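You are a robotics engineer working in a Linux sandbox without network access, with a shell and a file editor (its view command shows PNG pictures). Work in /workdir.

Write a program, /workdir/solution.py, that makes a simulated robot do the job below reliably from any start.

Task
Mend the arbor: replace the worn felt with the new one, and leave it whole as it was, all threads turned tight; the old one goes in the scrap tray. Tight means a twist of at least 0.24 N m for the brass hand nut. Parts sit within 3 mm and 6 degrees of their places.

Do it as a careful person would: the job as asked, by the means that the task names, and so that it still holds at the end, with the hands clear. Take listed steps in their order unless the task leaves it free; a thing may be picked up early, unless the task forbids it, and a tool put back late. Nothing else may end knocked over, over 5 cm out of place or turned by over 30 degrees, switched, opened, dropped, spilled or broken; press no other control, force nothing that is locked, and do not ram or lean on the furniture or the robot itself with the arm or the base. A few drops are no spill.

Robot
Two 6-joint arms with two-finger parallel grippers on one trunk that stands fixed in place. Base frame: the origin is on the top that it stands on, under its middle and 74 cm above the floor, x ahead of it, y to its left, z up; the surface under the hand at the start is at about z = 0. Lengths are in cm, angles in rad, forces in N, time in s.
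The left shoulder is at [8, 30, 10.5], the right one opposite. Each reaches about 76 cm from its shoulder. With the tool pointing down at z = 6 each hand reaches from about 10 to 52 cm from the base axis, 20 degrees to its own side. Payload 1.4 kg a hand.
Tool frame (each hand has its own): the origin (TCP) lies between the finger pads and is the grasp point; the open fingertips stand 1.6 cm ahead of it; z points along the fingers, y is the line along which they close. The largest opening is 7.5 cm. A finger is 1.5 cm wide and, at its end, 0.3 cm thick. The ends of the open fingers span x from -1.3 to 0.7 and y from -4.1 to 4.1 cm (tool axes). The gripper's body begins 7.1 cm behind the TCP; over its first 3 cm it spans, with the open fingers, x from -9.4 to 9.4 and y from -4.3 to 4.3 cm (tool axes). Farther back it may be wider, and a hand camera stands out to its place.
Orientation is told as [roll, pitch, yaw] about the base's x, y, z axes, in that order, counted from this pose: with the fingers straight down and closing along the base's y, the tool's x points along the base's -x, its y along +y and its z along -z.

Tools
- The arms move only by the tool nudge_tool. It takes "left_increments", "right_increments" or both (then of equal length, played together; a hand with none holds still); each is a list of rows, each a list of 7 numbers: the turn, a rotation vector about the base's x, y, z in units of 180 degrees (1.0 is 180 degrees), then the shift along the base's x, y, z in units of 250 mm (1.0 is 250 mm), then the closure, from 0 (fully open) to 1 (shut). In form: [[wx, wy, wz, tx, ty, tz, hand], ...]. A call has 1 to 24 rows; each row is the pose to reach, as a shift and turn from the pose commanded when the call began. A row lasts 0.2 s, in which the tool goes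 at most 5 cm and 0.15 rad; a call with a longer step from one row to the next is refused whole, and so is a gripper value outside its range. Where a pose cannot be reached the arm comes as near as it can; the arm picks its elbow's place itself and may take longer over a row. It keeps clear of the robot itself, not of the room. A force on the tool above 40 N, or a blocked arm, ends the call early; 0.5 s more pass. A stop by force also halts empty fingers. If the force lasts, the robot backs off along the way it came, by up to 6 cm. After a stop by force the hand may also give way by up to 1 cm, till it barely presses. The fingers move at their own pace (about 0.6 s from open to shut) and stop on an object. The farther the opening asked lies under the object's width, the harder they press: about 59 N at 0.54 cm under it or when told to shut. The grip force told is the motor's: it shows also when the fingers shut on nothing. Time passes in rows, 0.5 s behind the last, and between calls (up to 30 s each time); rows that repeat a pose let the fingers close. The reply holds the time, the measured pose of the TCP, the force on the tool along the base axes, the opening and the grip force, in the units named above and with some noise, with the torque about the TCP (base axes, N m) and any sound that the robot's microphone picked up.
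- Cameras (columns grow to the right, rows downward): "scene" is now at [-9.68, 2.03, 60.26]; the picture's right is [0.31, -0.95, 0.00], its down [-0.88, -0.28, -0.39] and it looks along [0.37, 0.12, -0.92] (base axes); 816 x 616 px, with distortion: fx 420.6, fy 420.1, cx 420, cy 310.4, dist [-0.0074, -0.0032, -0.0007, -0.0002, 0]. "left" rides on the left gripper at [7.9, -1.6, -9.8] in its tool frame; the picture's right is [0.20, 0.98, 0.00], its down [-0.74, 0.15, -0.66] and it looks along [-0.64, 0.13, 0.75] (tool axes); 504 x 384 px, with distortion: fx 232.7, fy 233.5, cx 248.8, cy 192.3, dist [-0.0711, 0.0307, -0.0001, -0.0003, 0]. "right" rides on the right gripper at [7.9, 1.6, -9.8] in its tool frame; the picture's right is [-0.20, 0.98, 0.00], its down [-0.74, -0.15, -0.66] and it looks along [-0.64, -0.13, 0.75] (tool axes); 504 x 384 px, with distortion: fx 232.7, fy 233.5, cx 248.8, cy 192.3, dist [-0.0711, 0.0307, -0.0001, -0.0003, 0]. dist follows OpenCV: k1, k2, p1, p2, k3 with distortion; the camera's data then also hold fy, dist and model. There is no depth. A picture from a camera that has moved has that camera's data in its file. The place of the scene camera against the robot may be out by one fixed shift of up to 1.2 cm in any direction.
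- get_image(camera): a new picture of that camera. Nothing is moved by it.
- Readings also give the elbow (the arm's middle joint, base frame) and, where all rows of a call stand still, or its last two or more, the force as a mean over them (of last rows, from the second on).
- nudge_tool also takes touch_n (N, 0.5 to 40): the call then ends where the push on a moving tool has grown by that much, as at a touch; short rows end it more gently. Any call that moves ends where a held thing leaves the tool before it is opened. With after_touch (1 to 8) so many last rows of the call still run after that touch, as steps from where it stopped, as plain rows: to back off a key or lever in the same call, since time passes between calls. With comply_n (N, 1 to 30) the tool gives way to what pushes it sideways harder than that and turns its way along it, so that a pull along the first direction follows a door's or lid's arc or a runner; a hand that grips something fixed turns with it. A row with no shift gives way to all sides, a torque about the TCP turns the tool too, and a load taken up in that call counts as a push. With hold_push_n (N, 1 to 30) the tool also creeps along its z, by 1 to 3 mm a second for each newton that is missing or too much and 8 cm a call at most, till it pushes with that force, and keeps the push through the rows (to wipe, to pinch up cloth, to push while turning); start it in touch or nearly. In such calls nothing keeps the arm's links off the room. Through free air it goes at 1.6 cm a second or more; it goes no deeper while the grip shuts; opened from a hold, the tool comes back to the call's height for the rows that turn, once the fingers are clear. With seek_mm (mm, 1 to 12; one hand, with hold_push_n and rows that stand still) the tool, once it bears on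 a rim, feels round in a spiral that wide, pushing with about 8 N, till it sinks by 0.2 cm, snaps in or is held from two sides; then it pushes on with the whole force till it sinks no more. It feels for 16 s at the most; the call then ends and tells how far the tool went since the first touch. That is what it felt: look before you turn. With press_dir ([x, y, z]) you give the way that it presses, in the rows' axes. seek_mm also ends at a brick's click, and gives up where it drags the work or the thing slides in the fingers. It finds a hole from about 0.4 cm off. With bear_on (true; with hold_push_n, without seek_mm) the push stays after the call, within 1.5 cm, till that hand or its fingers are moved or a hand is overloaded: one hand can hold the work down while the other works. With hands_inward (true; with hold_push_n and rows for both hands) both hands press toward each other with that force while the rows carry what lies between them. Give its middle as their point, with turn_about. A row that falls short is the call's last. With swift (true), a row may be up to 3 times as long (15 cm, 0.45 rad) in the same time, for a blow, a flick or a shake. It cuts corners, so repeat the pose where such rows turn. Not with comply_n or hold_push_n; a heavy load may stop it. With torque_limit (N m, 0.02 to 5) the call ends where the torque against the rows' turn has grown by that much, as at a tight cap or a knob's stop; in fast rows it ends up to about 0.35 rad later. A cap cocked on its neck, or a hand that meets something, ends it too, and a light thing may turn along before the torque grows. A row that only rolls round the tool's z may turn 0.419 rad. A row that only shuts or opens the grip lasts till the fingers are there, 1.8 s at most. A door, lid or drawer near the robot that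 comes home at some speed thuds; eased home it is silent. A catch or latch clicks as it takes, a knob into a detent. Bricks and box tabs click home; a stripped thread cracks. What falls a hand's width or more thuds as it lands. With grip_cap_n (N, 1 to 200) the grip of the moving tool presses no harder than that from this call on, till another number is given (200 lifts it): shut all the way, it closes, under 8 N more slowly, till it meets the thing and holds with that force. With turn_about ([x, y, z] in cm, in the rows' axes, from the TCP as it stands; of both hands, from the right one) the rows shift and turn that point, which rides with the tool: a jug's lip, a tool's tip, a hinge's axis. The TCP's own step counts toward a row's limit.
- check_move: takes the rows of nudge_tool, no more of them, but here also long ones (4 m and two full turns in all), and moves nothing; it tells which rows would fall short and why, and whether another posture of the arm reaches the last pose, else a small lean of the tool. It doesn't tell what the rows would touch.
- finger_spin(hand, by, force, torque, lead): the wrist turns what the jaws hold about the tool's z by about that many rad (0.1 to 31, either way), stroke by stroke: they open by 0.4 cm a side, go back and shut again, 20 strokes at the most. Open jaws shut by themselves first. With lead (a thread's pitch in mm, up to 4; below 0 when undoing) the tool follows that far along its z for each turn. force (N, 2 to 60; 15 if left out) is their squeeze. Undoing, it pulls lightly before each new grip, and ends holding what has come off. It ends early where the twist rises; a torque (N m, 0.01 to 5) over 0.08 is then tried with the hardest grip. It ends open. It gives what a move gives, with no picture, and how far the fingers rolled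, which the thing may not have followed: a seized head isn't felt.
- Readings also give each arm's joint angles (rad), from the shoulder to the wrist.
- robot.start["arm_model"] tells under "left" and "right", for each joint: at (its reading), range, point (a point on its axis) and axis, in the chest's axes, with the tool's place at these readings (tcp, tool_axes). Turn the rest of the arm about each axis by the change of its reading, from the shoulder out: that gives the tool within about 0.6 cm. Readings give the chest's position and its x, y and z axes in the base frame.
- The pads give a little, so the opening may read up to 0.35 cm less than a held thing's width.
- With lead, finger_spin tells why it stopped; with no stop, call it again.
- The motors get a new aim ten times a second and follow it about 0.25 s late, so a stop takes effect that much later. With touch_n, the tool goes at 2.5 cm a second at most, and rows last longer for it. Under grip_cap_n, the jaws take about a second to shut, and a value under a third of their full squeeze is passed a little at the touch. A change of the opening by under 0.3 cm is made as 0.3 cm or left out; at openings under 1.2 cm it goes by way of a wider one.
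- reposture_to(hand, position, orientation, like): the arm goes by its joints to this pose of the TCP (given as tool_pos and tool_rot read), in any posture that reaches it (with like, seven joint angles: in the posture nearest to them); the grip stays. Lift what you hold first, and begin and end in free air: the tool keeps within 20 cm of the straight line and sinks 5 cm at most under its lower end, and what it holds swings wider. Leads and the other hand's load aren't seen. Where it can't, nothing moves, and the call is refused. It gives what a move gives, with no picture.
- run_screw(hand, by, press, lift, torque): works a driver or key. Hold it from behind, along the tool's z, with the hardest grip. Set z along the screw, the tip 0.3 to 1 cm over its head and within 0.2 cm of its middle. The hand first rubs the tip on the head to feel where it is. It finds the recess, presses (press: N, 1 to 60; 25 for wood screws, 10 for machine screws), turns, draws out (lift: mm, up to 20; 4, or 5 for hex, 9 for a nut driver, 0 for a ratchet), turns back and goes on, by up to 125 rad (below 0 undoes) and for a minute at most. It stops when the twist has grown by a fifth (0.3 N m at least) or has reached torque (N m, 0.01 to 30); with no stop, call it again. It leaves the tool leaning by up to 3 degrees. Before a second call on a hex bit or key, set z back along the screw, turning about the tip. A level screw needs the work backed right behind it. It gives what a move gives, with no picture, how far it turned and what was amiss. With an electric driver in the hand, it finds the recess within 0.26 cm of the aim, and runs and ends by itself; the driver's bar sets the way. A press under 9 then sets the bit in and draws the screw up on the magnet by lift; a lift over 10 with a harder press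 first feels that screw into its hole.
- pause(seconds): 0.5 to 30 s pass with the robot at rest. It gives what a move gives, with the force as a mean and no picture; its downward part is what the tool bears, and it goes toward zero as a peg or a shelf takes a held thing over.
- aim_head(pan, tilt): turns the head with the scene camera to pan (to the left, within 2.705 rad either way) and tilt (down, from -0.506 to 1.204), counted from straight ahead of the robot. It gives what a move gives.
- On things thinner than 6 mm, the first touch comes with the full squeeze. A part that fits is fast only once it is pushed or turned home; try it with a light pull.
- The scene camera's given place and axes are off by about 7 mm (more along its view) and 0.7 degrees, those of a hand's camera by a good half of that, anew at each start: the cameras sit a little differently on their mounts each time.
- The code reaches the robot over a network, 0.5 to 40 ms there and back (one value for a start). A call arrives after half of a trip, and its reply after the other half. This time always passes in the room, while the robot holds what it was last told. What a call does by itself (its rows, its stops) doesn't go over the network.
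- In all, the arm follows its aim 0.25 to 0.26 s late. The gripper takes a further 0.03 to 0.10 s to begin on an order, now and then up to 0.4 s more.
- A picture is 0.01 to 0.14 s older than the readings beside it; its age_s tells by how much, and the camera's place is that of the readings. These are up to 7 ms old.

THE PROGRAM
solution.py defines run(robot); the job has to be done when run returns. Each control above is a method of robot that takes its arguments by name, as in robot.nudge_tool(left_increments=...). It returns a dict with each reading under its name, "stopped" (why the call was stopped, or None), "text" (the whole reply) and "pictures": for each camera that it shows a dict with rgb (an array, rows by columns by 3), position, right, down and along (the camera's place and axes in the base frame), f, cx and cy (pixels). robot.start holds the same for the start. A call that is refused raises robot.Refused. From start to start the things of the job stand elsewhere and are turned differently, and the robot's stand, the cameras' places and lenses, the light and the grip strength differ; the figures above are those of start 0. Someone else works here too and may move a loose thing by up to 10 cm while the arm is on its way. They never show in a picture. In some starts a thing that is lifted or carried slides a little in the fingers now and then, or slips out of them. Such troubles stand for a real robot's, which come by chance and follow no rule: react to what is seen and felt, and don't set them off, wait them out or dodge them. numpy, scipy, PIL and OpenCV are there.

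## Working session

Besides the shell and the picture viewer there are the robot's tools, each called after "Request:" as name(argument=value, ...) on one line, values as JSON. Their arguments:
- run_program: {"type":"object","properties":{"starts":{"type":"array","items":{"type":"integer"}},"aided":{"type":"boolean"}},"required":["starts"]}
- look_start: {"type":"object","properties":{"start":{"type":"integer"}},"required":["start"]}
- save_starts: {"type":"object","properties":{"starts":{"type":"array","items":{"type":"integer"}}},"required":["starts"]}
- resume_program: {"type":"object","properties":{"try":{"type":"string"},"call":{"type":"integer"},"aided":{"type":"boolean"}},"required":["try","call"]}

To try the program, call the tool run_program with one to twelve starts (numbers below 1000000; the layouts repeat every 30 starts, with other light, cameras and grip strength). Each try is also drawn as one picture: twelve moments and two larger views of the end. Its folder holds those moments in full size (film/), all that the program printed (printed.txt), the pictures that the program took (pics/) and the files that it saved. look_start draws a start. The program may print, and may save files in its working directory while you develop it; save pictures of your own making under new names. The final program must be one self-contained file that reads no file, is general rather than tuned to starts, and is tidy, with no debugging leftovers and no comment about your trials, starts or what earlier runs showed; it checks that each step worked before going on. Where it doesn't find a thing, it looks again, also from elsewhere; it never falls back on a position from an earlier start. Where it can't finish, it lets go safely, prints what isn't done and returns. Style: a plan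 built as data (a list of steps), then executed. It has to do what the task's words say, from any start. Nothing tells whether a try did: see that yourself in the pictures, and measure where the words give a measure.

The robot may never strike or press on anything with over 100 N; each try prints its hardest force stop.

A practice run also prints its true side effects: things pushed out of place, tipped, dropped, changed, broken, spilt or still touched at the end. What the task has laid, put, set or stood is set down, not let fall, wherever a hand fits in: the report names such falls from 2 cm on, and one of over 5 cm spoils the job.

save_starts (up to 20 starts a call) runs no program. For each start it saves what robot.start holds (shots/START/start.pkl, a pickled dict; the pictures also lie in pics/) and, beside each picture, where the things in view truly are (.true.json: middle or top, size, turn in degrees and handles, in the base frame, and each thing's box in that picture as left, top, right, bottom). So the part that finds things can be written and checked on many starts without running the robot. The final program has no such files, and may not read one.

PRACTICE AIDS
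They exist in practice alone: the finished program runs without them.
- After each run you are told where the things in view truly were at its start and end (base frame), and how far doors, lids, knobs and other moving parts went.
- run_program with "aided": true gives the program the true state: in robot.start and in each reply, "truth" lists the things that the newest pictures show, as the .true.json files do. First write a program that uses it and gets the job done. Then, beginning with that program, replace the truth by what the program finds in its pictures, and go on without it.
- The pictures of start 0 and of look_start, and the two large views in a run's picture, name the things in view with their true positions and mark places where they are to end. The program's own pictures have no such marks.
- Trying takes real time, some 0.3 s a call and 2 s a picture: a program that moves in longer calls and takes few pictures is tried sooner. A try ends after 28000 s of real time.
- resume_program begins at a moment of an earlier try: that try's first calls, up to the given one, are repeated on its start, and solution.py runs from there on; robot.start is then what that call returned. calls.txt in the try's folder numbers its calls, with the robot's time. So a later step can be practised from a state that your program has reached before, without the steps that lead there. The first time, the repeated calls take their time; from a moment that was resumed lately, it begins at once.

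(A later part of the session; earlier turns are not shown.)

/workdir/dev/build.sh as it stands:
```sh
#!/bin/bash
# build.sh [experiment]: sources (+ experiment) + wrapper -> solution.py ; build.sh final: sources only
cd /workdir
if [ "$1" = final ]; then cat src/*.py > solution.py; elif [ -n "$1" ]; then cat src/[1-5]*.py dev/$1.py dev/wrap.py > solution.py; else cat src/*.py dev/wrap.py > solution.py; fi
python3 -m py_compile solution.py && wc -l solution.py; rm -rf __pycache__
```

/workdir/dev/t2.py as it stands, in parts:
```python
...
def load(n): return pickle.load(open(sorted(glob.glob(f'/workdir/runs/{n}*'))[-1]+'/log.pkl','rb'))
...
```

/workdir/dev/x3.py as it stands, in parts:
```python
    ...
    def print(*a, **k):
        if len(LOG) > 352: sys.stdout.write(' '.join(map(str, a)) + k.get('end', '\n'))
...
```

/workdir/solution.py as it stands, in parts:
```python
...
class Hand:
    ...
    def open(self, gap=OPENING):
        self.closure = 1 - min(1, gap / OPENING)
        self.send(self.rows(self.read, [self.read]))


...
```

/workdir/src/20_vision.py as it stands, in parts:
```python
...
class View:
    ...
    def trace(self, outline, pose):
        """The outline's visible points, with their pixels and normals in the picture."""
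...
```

Request:
run_program(starts=[30,31,32,33,34,35,36,37,38,39,40,41], aided=true)

```text
start 30: the program ran to its end; ended at 242 s after 32 calls; force stops 0; side effects: felt head leaflet is still touched; picture: runs/052_start30/film.png
truly, at the start (base frame, cm): new felt middle [18.1, 21.3, 1.3], turned -82.0 degrees; steel flange middle [19.0, 7.0, 11.5], turned -90.0 degrees; brass hand nut middle [19.0, 7.0, 12.9], turned -90.0 degrees; worn felt middle [19.0, 7.0, 9.7], turned -90.0 degrees; tray top [15.0, -10.0, 0.4], turned -90.0 degrees; leaflet middle [38.0, -5.1, 13.3], turned -81.0 degrees; dial gauge middle [23.0, 50.0, 6.2], turned -90.0 degrees; scrap tray middle [15.0, -10.0, 1.5], turned -90.0 degrees; gauge holder middle [23.0, 50.0, 2.4], turned -90.0 degrees; black clamp knob middle [9.0, 45.0, 1.1], turned 90.0 degrees; leaflet middle [41.9, 68.0, 13.3], turned -90.0 degrees; blue gauge arm middle [10.4, 53.0, 1.2], turned -86.0 degrees
truly, at the end (base frame, cm): new felt middle [18.1, 21.3, 1.3], turned -82.0 degrees; steel flange middle [19.0, 7.0, 11.5], turned -90.0 degrees; brass hand nut middle [19.0, 7.0, 12.9], turned -90.0 degrees; worn felt middle [19.0, 7.0, 9.7], turned -90.0 degrees; tray top [15.0, -10.0, 0.4], turned -90.0 degrees; leaflet middle [34.3, -11.2, 16.7], turned -74.0 degrees; scrap tray middle [15.0, -10.0, 1.5], turned -90.0 degrees; gauge holder middle [23.0, 50.0, 2.4], turned -90.0 degrees; black clamp knob middle [9.0, 45.0, 1.1], turned 90.0 degrees
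unscrew the nut and lay it aside: the arbor does not look as it should
unscrew the nut and lay it aside: the arm was stopped (stopped in row 7 (left hand): the arm was blocked (hand on something outside); the commanded pose is now the measured one)
unscrew the nut and lay it aside: there is no clear way
unscrew the nut and lay it aside: there is no clear way
unscrew the nut and lay it aside: there is no clear way
unscrew the nut and lay it aside: there is no clear way
unscrew the nut and lay it aside: there is no clear way
unscrew the nut and lay it aside: there is no clear way
unscrew the nut and lay it aside: there is no clear way
unscrew the nut and lay it aside: there is no clear way
unscrew the nut and lay it aside: there is no clear way
unscrew the nut and lay it aside: there is no clear way
unscrew the nut and lay it aside: there is no clear way
unscrew the nut and lay it aside: there is no clear way
unscrew the nut and lay it aside: there is no clear way
Not done: unscrew the nut and lay it aside; take off the flange and lay it aside; put the worn felt in the scrap tray; put the new felt on the spindle; put the flange back; screw the nut down; tighten the nut; take the hand away
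calls 125 real 392 cpu 214 troubles ['TROUBLE in sight_arbor the arbor does not look as it should [(0.0, 0)]', 'TROUBLE in travel the arm was stopped (stopped in row 7 (left hand): the arm was blocked (', 'TROUBLE in travel there is no clear way []', 'TROUBLE in travel there is no clear way []', 'TROUBLE in travel there is no clear way []', 'TROUBLE in travel there is no clear way []']

start 31: the program ran to its end; ended at 42 s after 46 calls; force stops 0; side effects: none; picture: runs/052_start31/film.png
truly, at the start (base frame, cm): new felt middle [16.3, 22.6, 1.3], turned 7.0 degrees; steel flange middle [19.0, 7.0, 11.5], turned -90.0 degrees; brass hand nut middle [19.0, 7.0, 12.9], turned -90.0 degrees; worn felt middle [19.0, 7.0, 9.7], turned -90.0 degrees; tray top [15.0, -10.0, 0.4], turned -90.0 degrees; dial gauge middle [23.0, 50.0, 6.2], turned -90.0 degrees; gauge holder middle [23.0, 50.0, 2.4], turned -90.0 degrees; leaflet middle [43.0, -1.9, 13.3], turned -83.0 degrees; scrap tray middle [15.0, -10.0, 1.5], turned -90.0 degrees; black clamp knob middle [9.0, 45.0, 1.1], turned 90.0 degrees; leaflet middle [41.9, 68.0, 13.3], turned -90.0 degrees; blue gauge arm middle [10.4, 53.0, 1.2], turned -86.0 degrees; granite gauge stand middle [18.0, 68.0, 9.1], turned -90.0 degrees
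truly, at the end (base frame, cm): new felt middle [16.3, 22.6, 1.3], turned 7.0 degrees; steel flange middle [19.0, 7.0, 11.5], turned -90.0 degrees; brass hand nut middle [19.0, 7.0, 12.9], turned -90.0 degrees; worn felt middle [19.0, 7.0, 9.7], turned -90.0 degrees; tray top [15.0, -10.0, 0.4], turned -90.0 degrees; scrap tray middle [15.0, -10.0, 1.5], turned -90.0 degrees; leaflet middle [43.0, -1.9, 13.3], turned -83.0 degrees; black clamp knob middle [9.0, 45.0, 1.1], turned 90.0 degrees
unscrew the nut and lay it aside: the arbor does not look as it should
unscrew the nut and lay it aside: the brass hand nut does not show in its place on the spindle
unscrew the nut and lay it aside: the arbor does not look as it should
unscrew the nut and lay it aside: the arbor does not look as it should
unscrew the nut and lay it aside: the arbor does not look as it should
unscrew the nut and lay it aside: the arbor does not look as it should
unscrew the nut and lay it aside: the arbor does not look as it should
unscrew the nut and lay it aside: the arbor does not look as it should
unscrew the nut and lay it aside: the arbor does not look as it should
unscrew the nut and lay it aside: the arbor does not look as it should
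unscrew the nut and lay it aside: the arbor does not look as it should
unscrew the nut and lay it aside: the arbor does not look as it should
unscrew the nut and lay it aside: the arbor does not look as it should
unscrew the nut and lay it aside: the arbor does not look as it should
unscrew the nut and lay it aside: the arbor does not look as it should
Not done: unscrew the nut and lay it aside; take off the flange and lay it aside; put the worn felt in the scrap tray; put the new felt on the spindle; put the flange back; screw the nut down; tighten the nut; take the hand away
calls 139 real 67 cpu 12 troubles ['TROUBLE in sight_arbor the arbor does not look as it should [(0.0, 0)]', 'TROUBLE in regrip_nut the brass hand nut does not show in its place on the spindle [(0.31,', 'TROUBLE in sight_arbor the arbor does not look as it should [(0.3, 148)]', 'TROUBLE in sight_arbor the arbor does not look as it should [(0.3, 148)]', 'TROUBLE in sight_arbor the arbor does not look as it should [(0.26, 149)]', 'TROUBLE in sight_arbor the arbor does not look as it should [(0.41, 148)]']

start 32: the program ran to its end; ended at 46 s after 59 calls; force stops 0; side effects: none; picture: runs/052_start32/film.png
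truly, at the start (base frame, cm): new felt middle [25.6, 18.8, 1.3], turned -44.0 degrees; steel flange middle [19.0, 7.0, 11.5], turned -90.0 degrees; brass hand nut middle [19.0, 7.0, 12.9], turned -90.0 degrees; worn felt middle [19.0, 7.0, 9.7], turned -90.0 degrees; tray top [15.0, -10.0, 0.4], turned -90.0 degrees; gauge holder middle [23.0, 50.0, 2.4], turned -90.0 degrees; black clamp knob middle [9.0, 45.0, 1.1], turned 90.0 degrees; leaflet middle [45.6, 4.5, 13.3], turned -90.0 degrees; blue gauge arm middle [10.4, 53.0, 1.2], turned -86.0 degrees; scrap tray middle [15.0, -10.0, 1.5], turned -90.0 degrees; leaflet middle [41.9, 68.0, 13.3], turned -90.0 degrees; granite gauge stand middle [18.0, 68.0, 9.1], turned -90.0 degrees
truly, at the end (base frame, cm): new felt middle [25.6, 18.8, 1.3], turned -44.0 degrees; steel flange middle [19.0, 7.0, 11.5], turned -90.0 degrees; brass hand nut middle [19.0, 7.0, 12.9], turned -90.0 degrees; worn felt middle [19.0, 7.0, 9.7], turned -90.0 degrees; tray top [15.0, -10.0, 0.4], turned -90.0 degrees; scrap tray middle [15.0, -10.0, 1.5], turned -90.0 degrees; leaflet middle [45.6, 4.5, 13.3], turned -90.0 degrees; black clamp knob middle [9.0, 45.0, 1.1], turned 90.0 degrees
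unscrew the nut and lay it aside: the arbor does not look as it should
unscrew the nut and lay it aside: the arbor does not look as it should
unscrew the nut and lay it aside: the arbor does not look as it should
unscrew the nut and lay it aside: the arbor does not look as it should
unscrew the nut and lay it aside: the arbor does not look as it should
unscrew the nut and lay it aside: the arbor does not look as it should
unscrew the nut and lay it aside: the arbor does not look as it should
unscrew the nut and lay it aside: the arbor does not look as it should
unscrew the nut and lay it aside: the arbor does not look as it should
unscrew the nut and lay it aside: the arbor does not look as it should
unscrew the nut and lay it aside: the arbor does not look as it should
unscrew the nut and lay it aside: the arbor does not look as it should
unscrew the nut and lay it aside: the arbor does not look as it should
unscrew the nut and lay it aside: the arbor does not look as it should
unscrew the nut and lay it aside: the arbor does not look as it should
Not done: unscrew the nut and lay it aside; take off the flange and lay it aside; put the worn felt in the scrap tray; put the new felt on the spindle; put the flange back; screw the nut down; tighten the nut; take the hand away
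calls 152 real 62 cpu 11 troubles ['TROUBLE in sight_arbor the arbor does not look as it should [(0.0, 0)]', 'TROUBLE in sight_arbor the arbor does not look as it should [(0.05, 146)]', 'TROUBLE in sight_arbor the arbor does not look as it should [(0.01, 145)]', 'TROUBLE in sight_arbor the arbor does not look as it should [(0.03, 145)]', 'TROUBLE in sight_arbor the arbor does not look as it should [(0.03, 146)]', 'TROUBLE in sight_arbor the arbor does not look as it should [(0.04, 146)]']

start 33: the program ran to its end; ended at 48 s after 59 calls; force stops 0; side effects: none; picture: runs/052_start33/film.png
truly, at the start (base frame, cm): new felt middle [13.0, 14.7, 1.3], turned 17.0 degrees; steel flange middle [19.0, 7.0, 11.5], turned -90.0 degrees; brass hand nut middle [19.0, 7.0, 12.9], turned -90.0 degrees; worn felt middle [19.0, 7.0, 9.7], turned -90.0 degrees; tray top [15.0, -10.0, 0.4], turned -90.0 degrees; gauge holder middle [23.0, 50.0, 2.4], turned -90.0 degrees; black clamp knob middle [9.0, 45.0, 1.1], turned 90.0 degrees; leaflet middle [45.7, 3.1, 13.3], turned -90.0 degrees; scrap tray middle [15.0, -10.0, 1.5], turned -90.0 degrees; blue gauge arm middle [10.4, 53.0, 1.2], turned -86.0 degrees; leaflet middle [41.9, 68.0, 13.3], turned -90.0 degrees; granite gauge stand middle [18.0, 68.0, 9.1], turned -90.0 degrees
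truly, at the end (base frame, cm): new felt middle [13.0, 14.7, 1.3], turned 17.0 degrees; steel flange middle [19.0, 7.0, 11.5], turned -90.0 degrees; brass hand nut middle [19.0, 7.0, 12.9], turned -90.0 degrees; worn felt middle [19.0, 7.0, 9.7], turned -90.0 degrees; tray top [15.0, -10.0, 0.4], turned -90.0 degrees; scrap tray middle [15.0, -10.0, 1.5], turned -90.0 degrees; leaflet middle [45.7, 3.1, 13.3], turned -90.0 degrees; black clamp knob middle [9.0, 45.0, 1.1], turned 90.0 degrees; dial gauge middle [23.0, 50.0, 6.2], turned -90.0 degrees; gauge holder middle [23.0, 50.0, 2.4], turned -90.0 degrees
unscrew the nut and lay it aside: the arbor does not look as it should
unscrew the nut and lay it aside: the arbor does not look as it should
unscrew the nut and lay it aside: the arbor does not look as it should
unscrew the nut and lay it aside: the arbor does not look as it should
unscrew the nut and lay it aside: the arbor does not look as it should
unscrew the nut and lay it aside: the arbor does not look as it should
unscrew the nut and lay it aside: the arbor does not look as it should
unscrew the nut and lay it aside: the arbor does not look as it should
unscrew the nut and lay it aside: the arbor does not look as it should
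unscrew the nut and lay it aside: the arbor does not look as it should
unscrew the nut and lay it aside: the arbor does not look as it should
unscrew the nut and lay it aside: the arbor does not look as it should
unscrew the nut and lay it aside: the arbor does not look as it should
unscrew the nut and lay it aside: the arbor does not look as it should
unscrew the nut and lay it aside: the arbor does not look as it should
Not done: unscrew the nut and lay it aside; take off the flange and lay it aside; put the worn felt in the scrap tray; put the new felt on the spindle; put the flange back; screw the nut down; tighten the nut; take the hand away
calls 152 real 72 cpu 12 troubles ['TROUBLE in sight_arbor the arbor does not look as it should [(0.0, 0)]', 'TROUBLE in sight_arbor the arbor does not look as it should [(0.1, 145)]', 'TROUBLE in sight_arbor the arbor does not look as it should [(0.11, 146)]', 'TROUBLE in sight_arbor the arbor does not look as it should [(0.16, 147)]', 'TROUBLE in sight_arbor the arbor does not look as it should [(0.16, 147)]', 'TROUBLE in sight_arbor the arbor does not look as it should [(0.12, 147)]']

start 34: the program ran to its end; ended at 49 s after 59 calls; force stops 0; side effects: none; picture: runs/052_start34/film.png
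truly, at the start (base frame, cm): new felt middle [19.2, 21.1, 1.3], turned 13.0 degrees; steel flange middle [19.0, 7.0, 11.5], turned -90.0 degrees; brass hand nut middle [19.0, 7.0, 12.9], turned -90.0 degrees; worn felt middle [19.0, 7.0, 9.7], turned -90.0 degrees; tray top [15.0, -10.0, 0.4], turned -90.0 degrees; dial gauge middle [23.0, 50.0, 6.2], turned -90.0 degrees; gauge holder middle [23.0, 50.0, 2.4], turned -90.0 degrees; leaflet middle [40.4, 1.3, 13.3], turned -100.0 degrees; scrap tray middle [15.0, -10.0, 1.5], turned -90.0 degrees; black clamp knob middle [9.0, 45.0, 1.1], turned 90.0 degrees; leaflet middle [41.9, 68.0, 13.3], turned -90.0 degrees; blue gauge arm middle [10.4, 53.0, 1.2], turned -86.0 degrees; granite gauge stand middle [18.0, 68.0, 9.1], turned -90.0 degrees
truly, at the end (base frame, cm): new felt middle [19.2, 21.1, 1.3], turned 13.0 degrees; steel flange middle [19.0, 7.0, 11.5], turned -90.0 degrees; brass hand nut middle [19.0, 7.0, 12.9], turned -90.0 degrees; worn felt middle [19.0, 7.0, 9.7], turned -90.0 degrees; tray top [15.0, -10.0, 0.4], turned -90.0 degrees; leaflet middle [40.4, 1.3, 13.3], turned -100.0 degrees; scrap tray middle [15.0, -10.0, 1.5], turned -90.0 degrees; black clamp knob middle [9.0, 45.0, 1.1], turned 90.0 degrees
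unscrew the nut and lay it aside: the arbor does not look as it should
unscrew the nut and lay it aside: the arbor does not look as it should
unscrew the nut and lay it aside: the arbor does not look as it should
unscrew the nut and lay it aside: the arbor does not look as it should
unscrew the nut and lay it aside: the arbor does not look as it should
unscrew the nut and lay it aside: the arbor does not look as it should
unscrew the nut and lay it aside: the arbor does not look as it should
unscrew the nut and lay it aside: the arbor does not look as it should
unscrew the nut and lay it aside: the arbor does not look as it should
unscrew the nut and lay it aside: the arbor does not look as it should
unscrew the nut and lay it aside: the arbor does not look as it should
unscrew the nut and lay it aside: the arbor does not look as it should
unscrew the nut and lay it aside: the arbor does not look as it should
unscrew the nut and lay it aside: the arbor does not look as it should
unscrew the nut and lay it aside: the arbor does not look as it should
Not done: unscrew the nut and lay it aside; take off the flange and lay it aside; put the worn felt in the scrap tray; put the new felt on the spindle; put the flange back; screw the nut down; tighten the nut; take the hand away
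calls 152 real 64 cpu 11 troubles ['TROUBLE in sight_arbor the arbor does not look as it should [(0.0, 0)]', 'TROUBLE in sight_arbor the arbor does not look as it should [(0.47, 146)]', 'TROUBLE in sight_arbor the arbor does not look as it should [(0.53, 147)]', 'TROUBLE in sight_arbor the arbor does not look as it should [(0.5, 147)]', 'TROUBLE in sight_arbor the arbor does not look as it should [(0.49, 147)]', 'TROUBLE in sight_arbor the arbor does not look as it should [(0.52, 147)]']

start 35: the program ran to its end; ended at 50 s after 59 calls; force stops 0; side effects: none; picture: runs/052_start35/film.png
truly, at the start (base frame, cm): new felt middle [24.2, 28.2, 1.3], turned 32.0 degrees; steel flange middle [19.0, 7.0, 11.5], turned -90.0 degrees; brass hand nut middle [19.0, 7.0, 12.9], turned -90.0 degrees; worn felt middle [19.0, 7.0, 9.7], turned -90.0 degrees; tray top [15.0, -10.0, 0.4], turned -90.0 degrees; gauge holder middle [23.0, 50.0, 2.4], turned -90.0 degrees; leaflet middle [40.3, 3.7, 13.3], turned -93.0 degrees; black clamp knob middle [9.0, 45.0, 1.1], turned 90.0 degrees; blue gauge arm middle [10.4, 53.0, 1.2], turned -86.0 degrees; scrap tray middle [15.0, -10.0, 1.5], turned -90.0 degrees; leaflet middle [41.9, 68.0, 13.3], turned -90.0 degrees; granite gauge stand middle [18.0, 68.0, 9.1], turned -90.0 degrees
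truly, at the end (base frame, cm): new felt middle [24.2, 28.2, 1.3], turned 32.0 degrees; steel flange middle [19.0, 7.0, 11.5], turned -90.0 degrees; brass hand nut middle [19.0, 7.0, 12.9], turned -90.0 degrees; worn felt middle [19.0, 7.0, 9.7], turned -90.0 degrees; tray top [15.0, -10.0, 0.4], turned -90.0 degrees; leaflet middle [40.3, 3.7, 13.3], turned -93.0 degrees; scrap tray middle [15.0, -10.0, 1.5], turned -90.0 degrees; black clamp knob middle [9.0, 45.0, 1.1], turned 90.0 degrees; gauge holder middle [23.0, 50.0, 2.4], turned -90.0 degrees
unscrew the nut and lay it aside: the arbor does not look as it should
unscrew the nut and lay it aside: the arbor does not look as it should
unscrew the nut and lay it aside: the arbor does not look as it should
unscrew the nut and lay it aside: the arbor does not look as it should
unscrew the nut and lay it aside: the arbor does not look as it should
unscrew the nut and lay it aside: the arbor does not look as it should
unscrew the nut and lay it aside: the arbor does not look as it should
unscrew the nut and lay it aside: the arbor does not look as it should
unscrew the nut and lay it aside: the arbor does not look as it should
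unscrew the nut and lay it aside: the arbor does not look as it should
unscrew the nut and lay it aside: the arbor does not look as it should
unscrew the nut and lay it aside: the arbor does not look as it should
unscrew the nut and lay it aside: the arbor does not look as it should
unscrew the nut and lay it aside: the arbor does not look as it should
unscrew the nut and lay it aside: the arbor does not look as it should
Not done: unscrew the nut and lay it aside; take off the flange and lay it aside; put the worn felt in the scrap tray; put the new felt on the spindle; put the flange back; screw the nut down; tighten the nut; take the hand away
calls 152 real 69 cpu 13 troubles ['TROUBLE in sight_arbor the arbor does not look as it should [(0.0, 0)]', 'TROUBLE in sight_arbor the arbor does not look as it should [(0.07, 145)]', 'TROUBLE in sight_arbor the arbor does not look as it should [(0.06, 144)]', 'TROUBLE in sight_arbor the arbor does not look as it should [(0.06, 144)]', 'TROUBLE in sight_arbor the arbor does not look as it should [(0.06, 144)]', 'TROUBLE in sight_arbor the arbor does not look as it should [(0.07, 145)]']

start 36: the program ran to its end; ended at 49 s after 59 calls; force stops 0; side effects: none; picture: runs/052_start36/film.png
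truly, at the start (base frame, cm): new felt middle [26.2, 25.4, 1.3], turned -79.0 degrees; steel flange middle [19.0, 7.0, 11.5], turned -90.0 degrees; brass hand nut middle [19.0, 7.0, 12.9], turned -90.0 degrees; worn felt middle [19.0, 7.0, 9.7], turned -90.0 degrees; tray top [15.0, -10.0, 0.4], turned -90.0 degrees; gauge holder middle [23.0, 50.0, 2.4], turned -90.0 degrees; black clamp knob middle [9.0, 45.0, 1.1], turned 90.0 degrees; leaflet middle [45.1, 4.1, 13.3], turned -86.0 degrees; blue gauge arm middle [10.4, 53.0, 1.2], turned -86.0 degrees; scrap tray middle [15.0, -10.0, 1.5], turned -90.0 degrees; leaflet middle [41.9, 68.0, 13.3], turned -90.0 degrees; granite gauge stand middle [18.0, 68.0, 9.1], turned -90.0 degrees
truly, at the end (base frame, cm): new felt middle [26.2, 25.4, 1.3], turned -79.0 degrees; steel flange middle [19.0, 7.0, 11.5], turned -90.0 degrees; brass hand nut middle [19.0, 7.0, 12.9], turned -90.0 degrees; worn felt middle [19.0, 7.0, 9.7], turned -90.0 degrees; tray top [15.0, -10.0, 0.4], turned -90.0 degrees; leaflet middle [45.1, 4.1, 13.3], turned -86.0 degrees; scrap tray middle [15.0, -10.0, 1.5], turned -90.0 degrees; black clamp knob middle [9.0, 45.0, 1.1], turned 90.0 degrees; gauge holder middle [23.0, 50.0, 2.4], turned -90.0 degrees
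unscrew the nut and lay it aside: the arbor does not look as it should
unscrew the nut and lay it aside: the arbor does not look as it should
unscrew the nut and lay it aside: the arbor does not look as it should
unscrew the nut and lay it aside: the arbor does not look as it should
unscrew the nut and lay it aside: the arbor does not look as it should
unscrew the nut and lay it aside: the arbor does not look as it should
unscrew the nut and lay it aside: the arbor does not look as it should
unscrew the nut and lay it aside: the arbor does not look as it should
unscrew the nut and lay it aside: the arbor does not look as it should
unscrew the nut and lay it aside: the arbor does not look as it should
unscrew the nut and lay it aside: the arbor does not look as it should
unscrew the nut and lay it aside: the arbor does not look as it should
unscrew the nut and lay it aside: the arbor does not look as it should
unscrew the nut and lay it aside: the arbor does not look as it should
unscrew the nut and lay it aside: the arbor does not look as it should
Not done: unscrew the nut and lay it aside; take off the flange and lay it aside; put the worn felt in the scrap tray; put the new felt on the spindle; put the flange back; screw the nut down; tighten the nut; take the hand away
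calls 152 real 70 cpu 12 troubles ['TROUBLE in sight_arbor the arbor does not look as it should [(0.0, 0)]', 'TROUBLE in sight_arbor the arbor does not look as it should [(0.03, 146)]', 'TROUBLE in sight_arbor the arbor does not look as it should [(0.04, 146)]', 'TROUBLE in sight_arbor the arbor does not look as it should [(0.05, 147)]', 'TROUBLE in sight_arbor the arbor does not look as it should [(0.06, 144)]', 'TROUBLE in sight_arbor the arbor does not look as it should [(0.04, 147)]']

start 37: the program ran to its end; ended at 48 s after 59 calls; force stops 0; side effects: none; picture: runs/052_start37/film.png
truly, at the start (base frame, cm): new felt middle [26.5, 2.5, 1.3], turned 17.0 degrees; steel flange middle [19.0, 7.0, 11.5], turned -90.0 degrees; brass hand nut middle [19.0, 7.0, 12.9], turned -90.0 degrees; worn felt middle [19.0, 7.0, 9.7], turned -90.0 degrees; tray top [15.0, -10.0, 0.4], turned -90.0 degrees; leaflet middle [44.1, 16.0, 13.3], turned -89.0 degrees; gauge holder middle [23.0, 50.0, 2.4], turned -90.0 degrees; black clamp knob middle [9.0, 45.0, 1.1], turned 90.0 degrees; blue gauge arm middle [10.4, 53.0, 1.2], turned -86.0 degrees; scrap tray middle [15.0, -10.0, 1.5], turned -90.0 degrees; leaflet middle [41.9, 68.0, 13.3], turned -90.0 degrees
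truly, at the end (base frame, cm): new felt middle [26.5, 2.5, 1.3], turned 17.0 degrees; steel flange middle [19.0, 7.0, 11.5], turned -90.0 degrees; brass hand nut middle [19.0, 7.0, 12.9], turned -90.0 degrees; worn felt middle [19.0, 7.0, 9.7], turned -90.0 degrees; tray top [15.0, -10.0, 0.4], turned -90.0 degrees; leaflet middle [44.1, 16.0, 13.3], turned -89.0 degrees; scrap tray middle [15.0, -10.0, 1.5], turned -90.0 degrees; black clamp knob middle [9.0, 45.0, 1.1], turned 90.0 degrees; dial gauge middle [23.0, 50.0, 6.2], turned -90.0 degrees; gauge holder middle [23.0, 50.0, 2.4], turned -90.0 degrees
unscrew the nut and lay it aside: the arbor does not look as it should
unscrew the nut and lay it aside: the arbor does not look as it should
unscrew the nut and lay it aside: the arbor does not look as it should
unscrew the nut and lay it aside: the arbor does not look as it should
unscrew the nut and lay it aside: the arbor does not look as it should
unscrew the nut and lay it aside: the arbor does not look as it should
unscrew the nut and lay it aside: the arbor does not look as it should
unscrew the nut and lay it aside: the arbor does not look as it should
unscrew the nut and lay it aside: the arbor does not look as it should
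unscrew the nut and lay it aside: the arbor does not look as it should
unscrew the nut and lay it aside: the arbor does not look as it should
unscrew the nut and lay it aside: the arbor does not look as it should
unscrew the nut and lay it aside: the arbor does not look as it should
unscrew the nut and lay it aside: the arbor does not look as it should
unscrew the nut and lay it aside: the arbor does not look as it should
Not done: unscrew the nut and lay it aside; take off the flange and lay it aside; put the worn felt in the scrap tray; put the new felt on the spindle; put the flange back; screw the nut down; tighten the nut; take the hand away
calls 152 real 67 cpu 11 troubles ['TROUBLE in sight_arbor the arbor does not look as it should [(0.0, 0)]', 'TROUBLE in sight_arbor the arbor does not look as it should [(0.04, 147)]', 'TROUBLE in sight_arbor the arbor does not look as it should [(0.04, 146)]', 'TROUBLE in sight_arbor the arbor does not look as it should [(0.04, 147)]', 'TROUBLE in sight_arbor the arbor does not look as it should [(0.06, 147)]', 'TROUBLE in sight_arbor the arbor does not look as it should [(0.05, 147)]']

start 38: the program ran to its end; ended at 47 s after 59 calls; force stops 0; side effects: none; picture: runs/052_start38/film.png
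truly, at the start (base frame, cm): new felt middle [11.8, 13.5, 1.3], turned -159.0 degrees; steel flange middle [19.0, 7.0, 11.5], turned -90.0 degrees; brass hand nut middle [19.0, 7.0, 12.9], turned -90.0 degrees; worn felt middle [19.0, 7.0, 9.7], turned -90.0 degrees; tray top [15.0, -10.0, 0.4], turned -90.0 degrees; dial gauge middle [23.0, 50.0, 6.2], turned -90.0 degrees; gauge holder middle [23.0, 50.0, 2.4], turned -90.0 degrees; black clamp knob middle [9.0, 45.0, 1.1], turned 90.0 degrees; blue gauge arm middle [10.4, 53.0, 1.2], turned -86.0 degrees; leaflet middle [41.9, 68.0, 13.3], turned -90.0 degrees; scrap tray middle [15.0, -10.0, 1.5], turned -90.0 degrees; leaflet middle [41.5, 5.6, 13.3], turned -82.0 degrees; granite gauge stand middle [18.0, 68.0, 9.1], turned -90.0 degrees
truly, at the end (base frame, cm): new felt middle [11.8, 13.5, 1.3], turned -159.0 degrees; steel flange middle [19.0, 7.0, 11.5], turned -90.0 degrees; brass hand nut middle [19.0, 7.0, 12.9], turned -90.0 degrees; worn felt middle [19.0, 7.0, 9.7], turned -90.0 degrees; tray top [15.0, -10.0, 0.4], turned -90.0 degrees; leaflet middle [41.5, 5.6, 13.3], turned -82.0 degrees; scrap tray middle [15.0, -10.0, 1.5], turned -90.0 degrees; black clamp knob middle [9.0, 45.0, 1.1], turned 90.0 degrees; gauge holder middle [23.0, 50.0, 2.4], turned -90.0 degrees
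unscrew the nut and lay it aside: the arbor does not look as it should
unscrew the nut and lay it aside: the arbor does not look as it should
unscrew the nut and lay it aside: the arbor does not look as it should
unscrew the nut and lay it aside: the arbor does not look as it should
unscrew the nut and lay it aside: the arbor does not look as it should
unscrew the nut and lay it aside: the arbor does not look as it should
unscrew the nut and lay it aside: the arbor does not look as it should
unscrew the nut and lay it aside: the arbor does not look as it should
unscrew the nut and lay it aside: the arbor does not look as it should
unscrew the nut and lay it aside: the arbor does not look as it should
unscrew the nut and lay it aside: the arbor does not look as it should
unscrew the nut and lay it aside: the arbor does not look as it should
unscrew the nut and lay it aside: the arbor does not look as it should
unscrew the nut and lay it aside: the arbor does not look as it should
unscrew the nut and lay it aside: the arbor does not look as it should
Not done: unscrew the nut and lay it aside; take off the flange and lay it aside; put the worn felt in the scrap tray; put the new felt on the spindle; put the flange back; screw the nut down; tighten the nut; take the hand away
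calls 152 real 62 cpu 11 troubles ['TROUBLE in sight_arbor the arbor does not look as it should [(0.0, 0)]', 'TROUBLE in sight_arbor the arbor does not look as it should [(0.04, 145)]', 'TROUBLE in sight_arbor the arbor does not look as it should [(0.05, 146)]', 'TROUBLE in sight_arbor the arbor does not look as it should [(0.05, 147)]', 'TROUBLE in sight_arbor the arbor does not look as it should [(0.03, 146)]', 'TROUBLE in sight_arbor the arbor does not look as it should [(0.08, 147)]']

start 39: the program ran to its end; ended at 48 s after 59 calls; force stops 0; side effects: none; picture: runs/052_start39/film.png
truly, at the start (base frame, cm): new felt middle [23.9, 21.9, 1.3], turned 114.0 degrees; steel flange middle [19.0, 7.0, 11.5], turned -90.0 degrees; brass hand nut middle [19.0, 7.0, 12.9], turned -90.0 degrees; worn felt middle [19.0, 7.0, 9.7], turned -90.0 degrees; tray top [15.0, -10.0, 0.4], turned -90.0 degrees; leaflet middle [42.4, 17.3, 13.3], turned -83.0 degrees; gauge holder middle [23.0, 50.0, 2.4], turned -90.0 degrees; black clamp knob middle [9.0, 45.0, 1.1], turned 90.0 degrees; blue gauge arm middle [10.4, 53.0, 1.2], turned -86.0 degrees; scrap tray middle [15.0, -10.0, 1.5], turned -90.0 degrees; leaflet middle [41.9, 68.0, 13.3], turned -90.0 degrees; granite gauge stand middle [18.0, 68.0, 9.1], turned -90.0 degrees
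truly, at the end (base frame, cm): new felt middle [23.9, 21.9, 1.3], turned 114.0 degrees; steel flange middle [19.0, 7.0, 11.5], turned -90.0 degrees; brass hand nut middle [19.0, 7.0, 12.9], turned -90.0 degrees; worn felt middle [19.0, 7.0, 9.7], turned -90.0 degrees; tray top [15.0, -10.0, 0.4], turned -90.0 degrees; leaflet middle [42.4, 17.3, 13.3], turned -83.0 degrees; scrap tray middle [15.0, -10.0, 1.5], turned -90.0 degrees; black clamp knob middle [9.0, 45.0, 1.1], turned 90.0 degrees; dial gauge middle [23.0, 50.0, 6.2], turned -90.0 degrees; gauge holder middle [23.0, 50.0, 2.4], turned -90.0 degrees
unscrew the nut and lay it aside: the arbor does not look as it should
unscrew the nut and lay it aside: the arbor does not look as it should
unscrew the nut and lay it aside: the arbor does not look as it should
unscrew the nut and lay it aside: the arbor does not look as it should
unscrew the nut and lay it aside: the arbor does not look as it should
unscrew the nut and lay it aside: the arbor does not look as it should
unscrew the nut and lay it aside: the arbor does not look as it should
unscrew the nut and lay it aside: the arbor does not look as it should
unscrew the nut and lay it aside: the arbor does not look as it should
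unscrew the nut and lay it aside: the arbor does not look as it should
unscrew the nut and lay it aside: the arbor does not look as it should
unscrew the nut and lay it aside: the arbor does not look as it should
unscrew the nut and lay it aside: the arbor does not look as it should
unscrew the nut and lay it aside: the arbor does not look as it should
unscrew the nut and lay it aside: the arbor does not look as it should
Not done: unscrew the nut and lay it aside; take off the flange and lay it aside; put the worn felt in the scrap tray; put the new felt on the spindle; put the flange back; screw the nut down; tighten the nut; take the hand away
calls 152 real 65 cpu 11 troubles ['TROUBLE in sight_arbor the arbor does not look as it should [(0.0, 0)]', 'TROUBLE in sight_arbor the arbor does not look as it should [(0.1, 146)]', 'TROUBLE in sight_arbor the arbor does not look as it should [(0.14, 145)]', 'TROUBLE in sight_arbor the arbor does not look as it should [(0.09, 145)]', 'TROUBLE in sight_arbor the arbor does not look as it should [(0.11, 145)]', 'TROUBLE in sight_arbor the arbor does not look as it should [(0.11, 146)]']

start 40: the program ran to its end; ended at 51 s after 61 calls; force stops 0; side effects: none; picture: runs/052_start40/film.png
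truly, at the start (base frame, cm): new felt middle [22.2, 28.3, 1.3], turned -115.0 degrees; steel flange middle [19.0, 7.0, 11.5], turned -90.0 degrees; brass hand nut middle [19.0, 7.0, 12.9], turned -90.0 degrees; worn felt middle [19.0, 7.0, 9.7], turned -90.0 degrees; tray top [15.0, -10.0, 0.4], turned -90.0 degrees; dial gauge middle [23.0, 50.0, 6.2], turned -90.0 degrees; gauge holder middle [23.0, 50.0, 2.4], turned -90.0 degrees; leaflet middle [38.7, 0.5, 13.3], turned -89.0 degrees; scrap tray middle [15.0, -10.0, 1.5], turned -90.0 degrees; black clamp knob middle [9.0, 45.0, 1.1], turned 90.0 degrees; leaflet middle [41.9, 68.0, 13.3], turned -90.0 degrees; blue gauge arm middle [10.4, 53.0, 1.2], turned -86.0 degrees; granite gauge stand middle [18.0, 68.0, 9.1], turned -90.0 degrees
truly, at the end (base frame, cm): new felt middle [22.2, 28.3, 1.3], turned -115.0 degrees; steel flange middle [19.0, 7.0, 11.4], turned -90.0 degrees; brass hand nut middle [19.0, 7.0, 12.9], turned -99.0 degrees; worn felt middle [19.0, 7.0, 9.7], turned -90.0 degrees; tray top [15.0, -10.0, 0.4], turned -90.0 degrees; leaflet middle [29.6, -6.3, 11.9], turned -76.0 degrees; scrap tray middle [15.0, -10.0, 1.5], turned -90.0 degrees; black clamp knob middle [9.0, 45.0, 1.1], turned 90.0 degrees; gauge holder middle [23.0, 50.0, 2.4], turned -90.0 degrees
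unscrew the nut and lay it aside: the arbor does not look as it should
unscrew the nut and lay it aside: the arbor does not look as it should
unscrew the nut and lay it aside: the arbor does not look as it should
unscrew the nut and lay it aside: the arbor does not look as it should
unscrew the nut and lay it aside: the arbor does not look as it should
unscrew the nut and lay it aside: the arbor does not look as it should
unscrew the nut and lay it aside: the arbor does not look as it should
unscrew the nut and lay it aside: the arbor does not look as it should
unscrew the nut and lay it aside: the arbor does not look as it should
unscrew the nut and lay it aside: the arbor does not look as it should
unscrew the nut and lay it aside: the arbor does not look as it should
unscrew the nut and lay it aside: the arbor does not look as it should
unscrew the nut and lay it aside: the arbor does not look as it should
unscrew the nut and lay it aside: the arbor does not look as it should
unscrew the nut and lay it aside: the arbor does not look as it should
Not done: unscrew the nut and lay it aside; take off the flange and lay it aside; put the worn felt in the scrap tray; put the new felt on the spindle; put the flange back; screw the nut down; tighten the nut; take the hand away
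calls 154 real 81 cpu 12 troubles ['TROUBLE in sight_arbor the arbor does not look as it should [(0.0, 0)]', 'TROUBLE in sight_arbor the arbor does not look as it should [(0.0, 148)]', 'TROUBLE in sight_arbor the arbor does not look as it should [(0.03, 144)]', 'TROUBLE in sight_arbor the arbor does not look as it should [(0.01, 144)]', 'TROUBLE in sight_arbor the arbor does not look as it should [(0.01, 145)]', 'TROUBLE in sight_arbor the arbor does not look as it should [(0.02, 145)]']

start 41: the program ran to its end; ended at 48 s after 59 calls; force stops 0; side effects: none; picture: runs/052_start41/film.png
truly, at the start (base frame, cm): new felt middle [18.7, 18.3, 1.3], turned 60.0 degrees; steel flange middle [19.0, 7.0, 11.5], turned -90.0 degrees; brass hand nut middle [19.0, 7.0, 12.9], turned -90.0 degrees; worn felt middle [19.0, 7.0, 9.7], turned -90.0 degrees; tray top [15.0, -10.0, 0.4], turned -90.0 degrees; leaflet middle [45.0, 14.6, 13.3], turned -82.0 degrees; gauge holder middle [23.0, 50.0, 2.4], turned -90.0 degrees; black clamp knob middle [9.0, 45.0, 1.1], turned 90.0 degrees; blue gauge arm middle [10.4, 53.0, 1.2], turned -86.0 degrees; scrap tray middle [15.0, -10.0, 1.5], turned -90.0 degrees; leaflet middle [41.9, 68.0, 13.3], turned -90.0 degrees; granite gauge stand middle [18.0, 68.0, 9.1], turned -90.0 degrees
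truly, at the end (base frame, cm): new felt middle [18.7, 18.3, 1.3], turned 60.0 degrees; steel flange middle [19.0, 7.0, 11.5], turned -90.0 degrees; brass hand nut middle [19.0, 7.0, 12.9], turned -90.0 degrees; worn felt middle [19.0, 7.0, 9.7], turned -90.0 degrees; tray top [15.0, -10.0, 0.4], turned -90.0 degrees; scrap tray middle [15.0, -10.0, 1.5], turned -90.0 degrees; leaflet middle [45.0, 14.6, 13.3], turned -82.0 degrees; black clamp knob middle [9.0, 45.0, 1.1], turned 90.0 degrees; gauge holder middle [23.0, 50.0, 2.4], turned -90.0 degrees
unscrew the nut and lay it aside: the arbor does not look as it should
unscrew the nut and lay it aside: the arbor does not look as it should
unscrew the nut and lay it aside: the arbor does not look as it should
unscrew the nut and lay it aside: the arbor does not look as it should
unscrew the nut and lay it aside: the arbor does not look as it should
unscrew the nut and lay it aside: the arbor does not look as it should
unscrew the nut and lay it aside: the arbor does not look as it should
unscrew the nut and lay it aside: the arbor does not look as it should
unscrew the nut and lay it aside: the arbor does not look as it should
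unscrew the nut and lay it aside: the arbor does not look as it should
unscrew the nut and lay it aside: the arbor does not look as it should
unscrew the nut and lay it aside: the arbor does not look as it should
unscrew the nut and lay it aside: the arbor does not look as it should
unscrew the nut and lay it aside: the arbor does not look as it should
unscrew the nut and lay it aside: the arbor does not look as it should
Not done: unscrew the nut and lay it aside; take off the flange and lay it aside; put the worn felt in the scrap tray; put the new felt on the spindle; put the flange back; screw the nut down; tighten the nut; take the hand away
calls 152 real 70 cpu 12 troubles ['TROUBLE in sight_arbor the arbor does not look as it should [(0.0, 0)]', 'TROUBLE in sight_arbor the arbor does not look as it should [(0.08, 146)]', 'TROUBLE in sight_arbor the arbor does not look as it should [(0.1, 145)]', 'TROUBLE in sight_arbor the arbor does not look as it should [(0.08, 145)]', 'TROUBLE in sight_arbor the arbor does not look as it should [(0.09, 145)]', 'TROUBLE in sight_arbor the arbor does not look as it should [(0.06, 145)]']
```

```bash
cd /workdir; dev/build.sh; grep -n "^RESUME" solution.py; sed -n '/#92 /,/#104 /p' runs/052_start40/trace.txt | cut -c1-190; python3 - <<'E'
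import pickle
L=pickle.load(open('/workdir/runs/052_start40/log.pkl','rb'))
last=None
for i,(n,k,r) in enumerate(L[93:],93):
    for t in r.get('truth',[]):
        if t['name'].endswith('leaflet') and t['centre'][1]<40 and t['centre']!=last: print(i,t['name'],t['centre'],t.get('tilt'),r.get('t')); last=t['centre']
E
```

```text
1721 solution.py
1622:RESUME = None
   #92 t190 n23 d [ 0.72  0.   -0.4 ] w3.08 -> [20.38  9.22 14.87] yaw-2.643 F [0.0, -3.8, 0.9] Mz 0.04 gap 4.95
    #93 pic left [('new f', [22.2, 28.3, 1.3], 0), ('brass', [19.0, 7.0, 12.9], 0)]
     TROUBLE in sight_arbor the arbor does not look as it should [(0.0, 0)]
recover . brass hand nut
  #94 t8 n1 d [0. 0. 0.] w0.00 -> [39.82 29.68 10.61] yaw0.000 F [0.5, 0.1, 0.5] Mz -0.02 gap 7.5
unscrew
 regrip_nut -1.60
   #95 t8 n1 d [0. 0. 0.] w0.00 -> [39.82 29.68 10.61] yaw0.000 F [0.7, 0.4, -0.6] Mz -0.04 gap 7.5
  travel (19.06,6.91,17.10,-1.60)
    #96 t14 n24 d [-14.37 -13.58   5.35] w-2.21 -> [26.   16.34 16.18] yaw-2.194 F [-0.1, 4.0, -2.8] Mz 0.09 gap 7.48
    #97 t16 n5 d [-5.22 -7.2   0.81] w-0.44 -> [22.15 10.4  18.16] yaw-2.600 F [4.2, 4.6, 5.2] Mz 0.12 gap 7.48 the right upper arm leant on something, up to 6 N
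    #98 pic left [('steel', [19.0, 7.0, 11.4], 0), ('worn ', [19.0, 7.0, 9.6], 0)]
     TROUBLE in sight_arbor the arbor does not look as it should [(0.0, 148)]
recover . brass hand nut
  #99 t16 n1 d [0. 0. 0.] w0.00 -> [22.13 10.4  18.16] yaw-2.600 F [4.4, 4.2, 5.2] Mz 0.14 gap 7.48
unscrew
 regrip_nut -1.60
   #100 t17 n1 d [0. 0. 0.] w0.00 -> [22.12 10.4  18.15] yaw-2.600 F [4.1, 3.8, 4.5] Mz 0.16 gap 7.48
  travel (19.06,6.91,17.10,-1.60)
    #101 t18 n2 d [-1.89 -1.49 -1.38] w-0.05 -> [19.61  8.54 16.27] yaw-2.669 F [1.4, 2.9, 4.4] Mz 0.16 gap 7.5
    #102 pic left
     TROUBLE in sight_arbor the arbor does not look as it should [(0.03, 144)]
recover . brass hand nut
  #103 t19 n1 d [0. 0. 0.] w0.00 -> [19.63  8.54 16.28] yaw-2.669 F [3.2, 1.9, 4.8] Mz 0.17 gap 7.5
  #104 t20 n1 d [ 0.01 -0.01  0.51] w-0.00 -> [19.64  8.49 16.44] yaw-2.672 F [5.0, 0.8, 1.0] Mz 0.03 gap 7.48
93 leaflet [38.7, 0.5, 13.3] 0 None
96 leaflet [24.5, -3.6, 15.1] 57 14.1
97 leaflet [26.6, -6.1, 13.1] 78 15.7
101 leaflet [28.8, -6.7, 12.2] 83 18.4
104 leaflet [29.1, -6.7, 12.3] 79 20.1
106 leaflet [29.1, -6.7, 12.4] 78 21.8
109 leaflet [29.2, -6.6, 12.4] 77 23.4
111 leaflet [29.4, -6.6, 12.3] 77 25.1
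119 leaflet [29.6, -6.3, 11.9] 79 30.1
```

View /workdir/runs/052_start40/film.png

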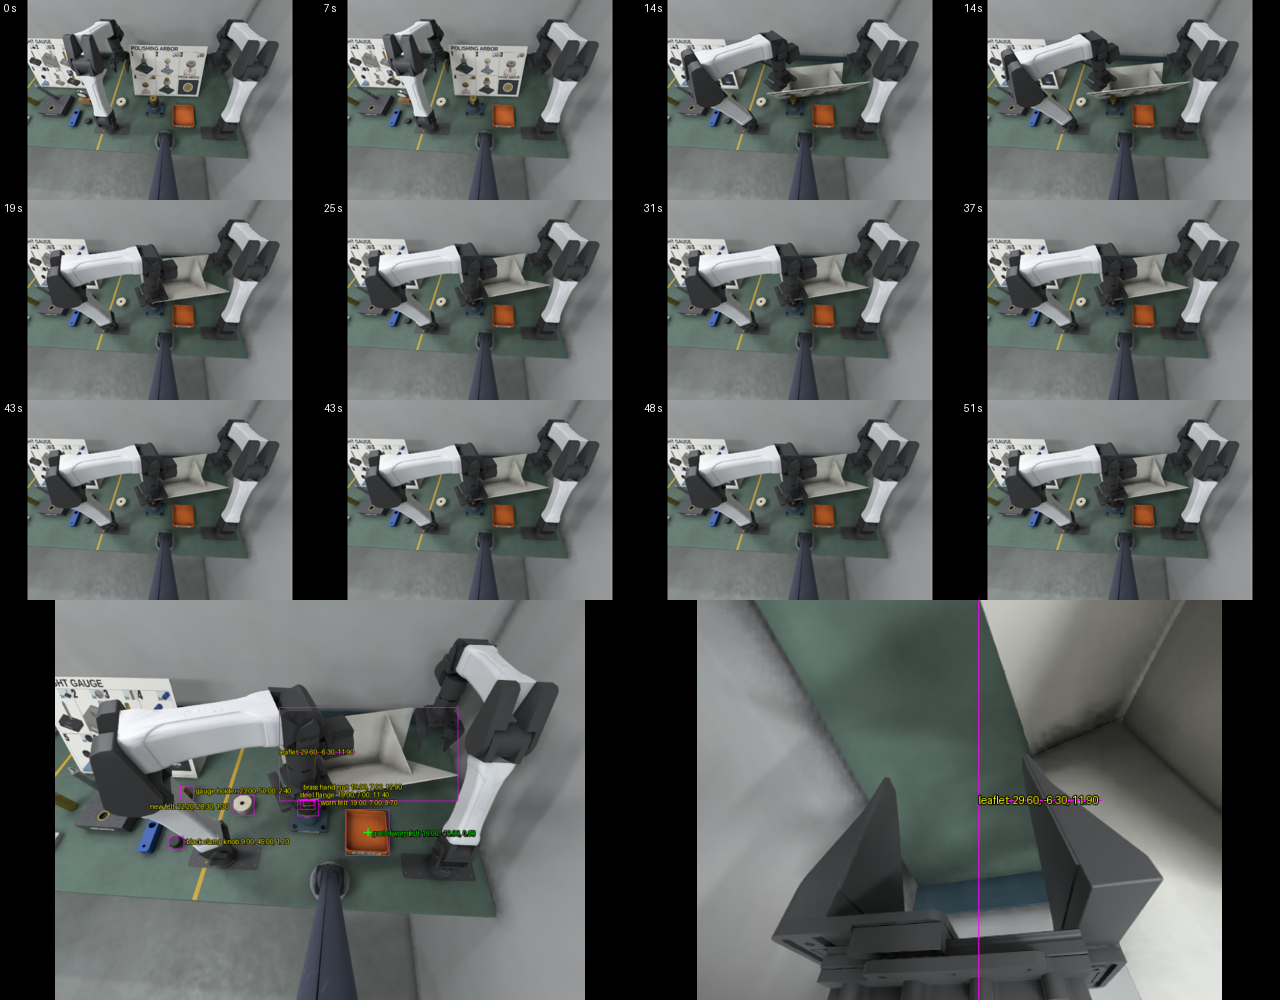

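```bash
cd /workdir; python3 - <<'E'
import re,glob,collections
import numpy as np
S=[];G=[];C=collections.Counter()
for f in sorted(glob.glob('runs/04[4-9]*/trace.txt')+glob.glob('runs/05[01]*/trace.txt')):
    t=open(f).read()
    s=[float(x) for x in re.findall(r' arbor \[.*?\[\((\d\.\d+), \d+\)\] tool',t)]
    g=[float(x) for x in re.findall(r' gauge \d+\.\d+ \((\d\.\d+)',t)]
    if s: S.append((min(s),f.split('/')[1],round(np.median(s),2)))
    if g: G.append((min(g),f.split('/')[1],round(np.median(g),2)))
    for m in re.findall(r'TROUBLE in (\S+) (.*?) \[',t): C[m[0]+': '+m[1][:60]]+=1
print(len(S),sorted(S)[:8]); print(sorted(G)[:14])
for k,v in C.most_common(): print(v,k)
E
```

```text
50 [(0.61, '044_start15', np.float64(0.91)), (0.61, '050_start17', np.float64(0.92)), (0.62, '050_start28', np.float64(0.9)), (0.63, '044_start4', np.float64(0.91)), (0.78, '044_start7', np.float64(0.88)), (0.8, '044_start10', np.float64(0.86)), (0.8, '049_start3', np.float64(0.91)), (0.8, '049_start8', np.float64(0.88))]
[(0.23, '051_start18', np.float64(0.94)), (0.24, '050_start18', np.float64(0.93)), (0.58, '049_start25', np.float64(0.93)), (0.59, '050_start17', np.float64(0.91)), (0.64, '049_start19', np.float64(0.89)), (0.64, '050_start8', np.float64(0.9)), (0.66, '044_start5', np.float64(0.88)), (0.66, '049_start17', np.float64(0.94)), (0.66, '050_start13', np.float64(0.93)), (0.66, '050_start6', np.float64(0.93)), (0.67, '044_start9', np.float64(0.93)), (0.69, '049_start13', np.float64(0.94)), (0.69, '049_start24', np.float64(0.91)), (0.7, '044_start15', np.float64(0.94))]
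24 come_above: the hand cannot get down there
10 come_above: the part slipped out of the fingers
8 steer: the brass hand nut is not where it should be
7 pick_up: the part slipped out of the fingers
6 travel: the part slipped out of the fingers
5 set_down: the part slipped out of the fingers
4 lift_off: the part slipped out of the fingers
4 turn_nut: the part slipped out of the fingers
4 steer: the part slipped out of the fingers
4 steer: the brass hand nut lies otherwise than it seemed
3 recover: there is no bare place on the mat
2 steer: the new felt is not where it should be
2 regrip_nut: the brass hand nut does not show in its place on the spindle
1 enter_spindle: the part slipped out of the fingers
1 come_above: the arm was stopped (stopped in row 13 (left hand): the arm 
1 steer: the steel flange is not where it should be
1 pick_up: the brass hand nut lies otherwise than it seemed
```

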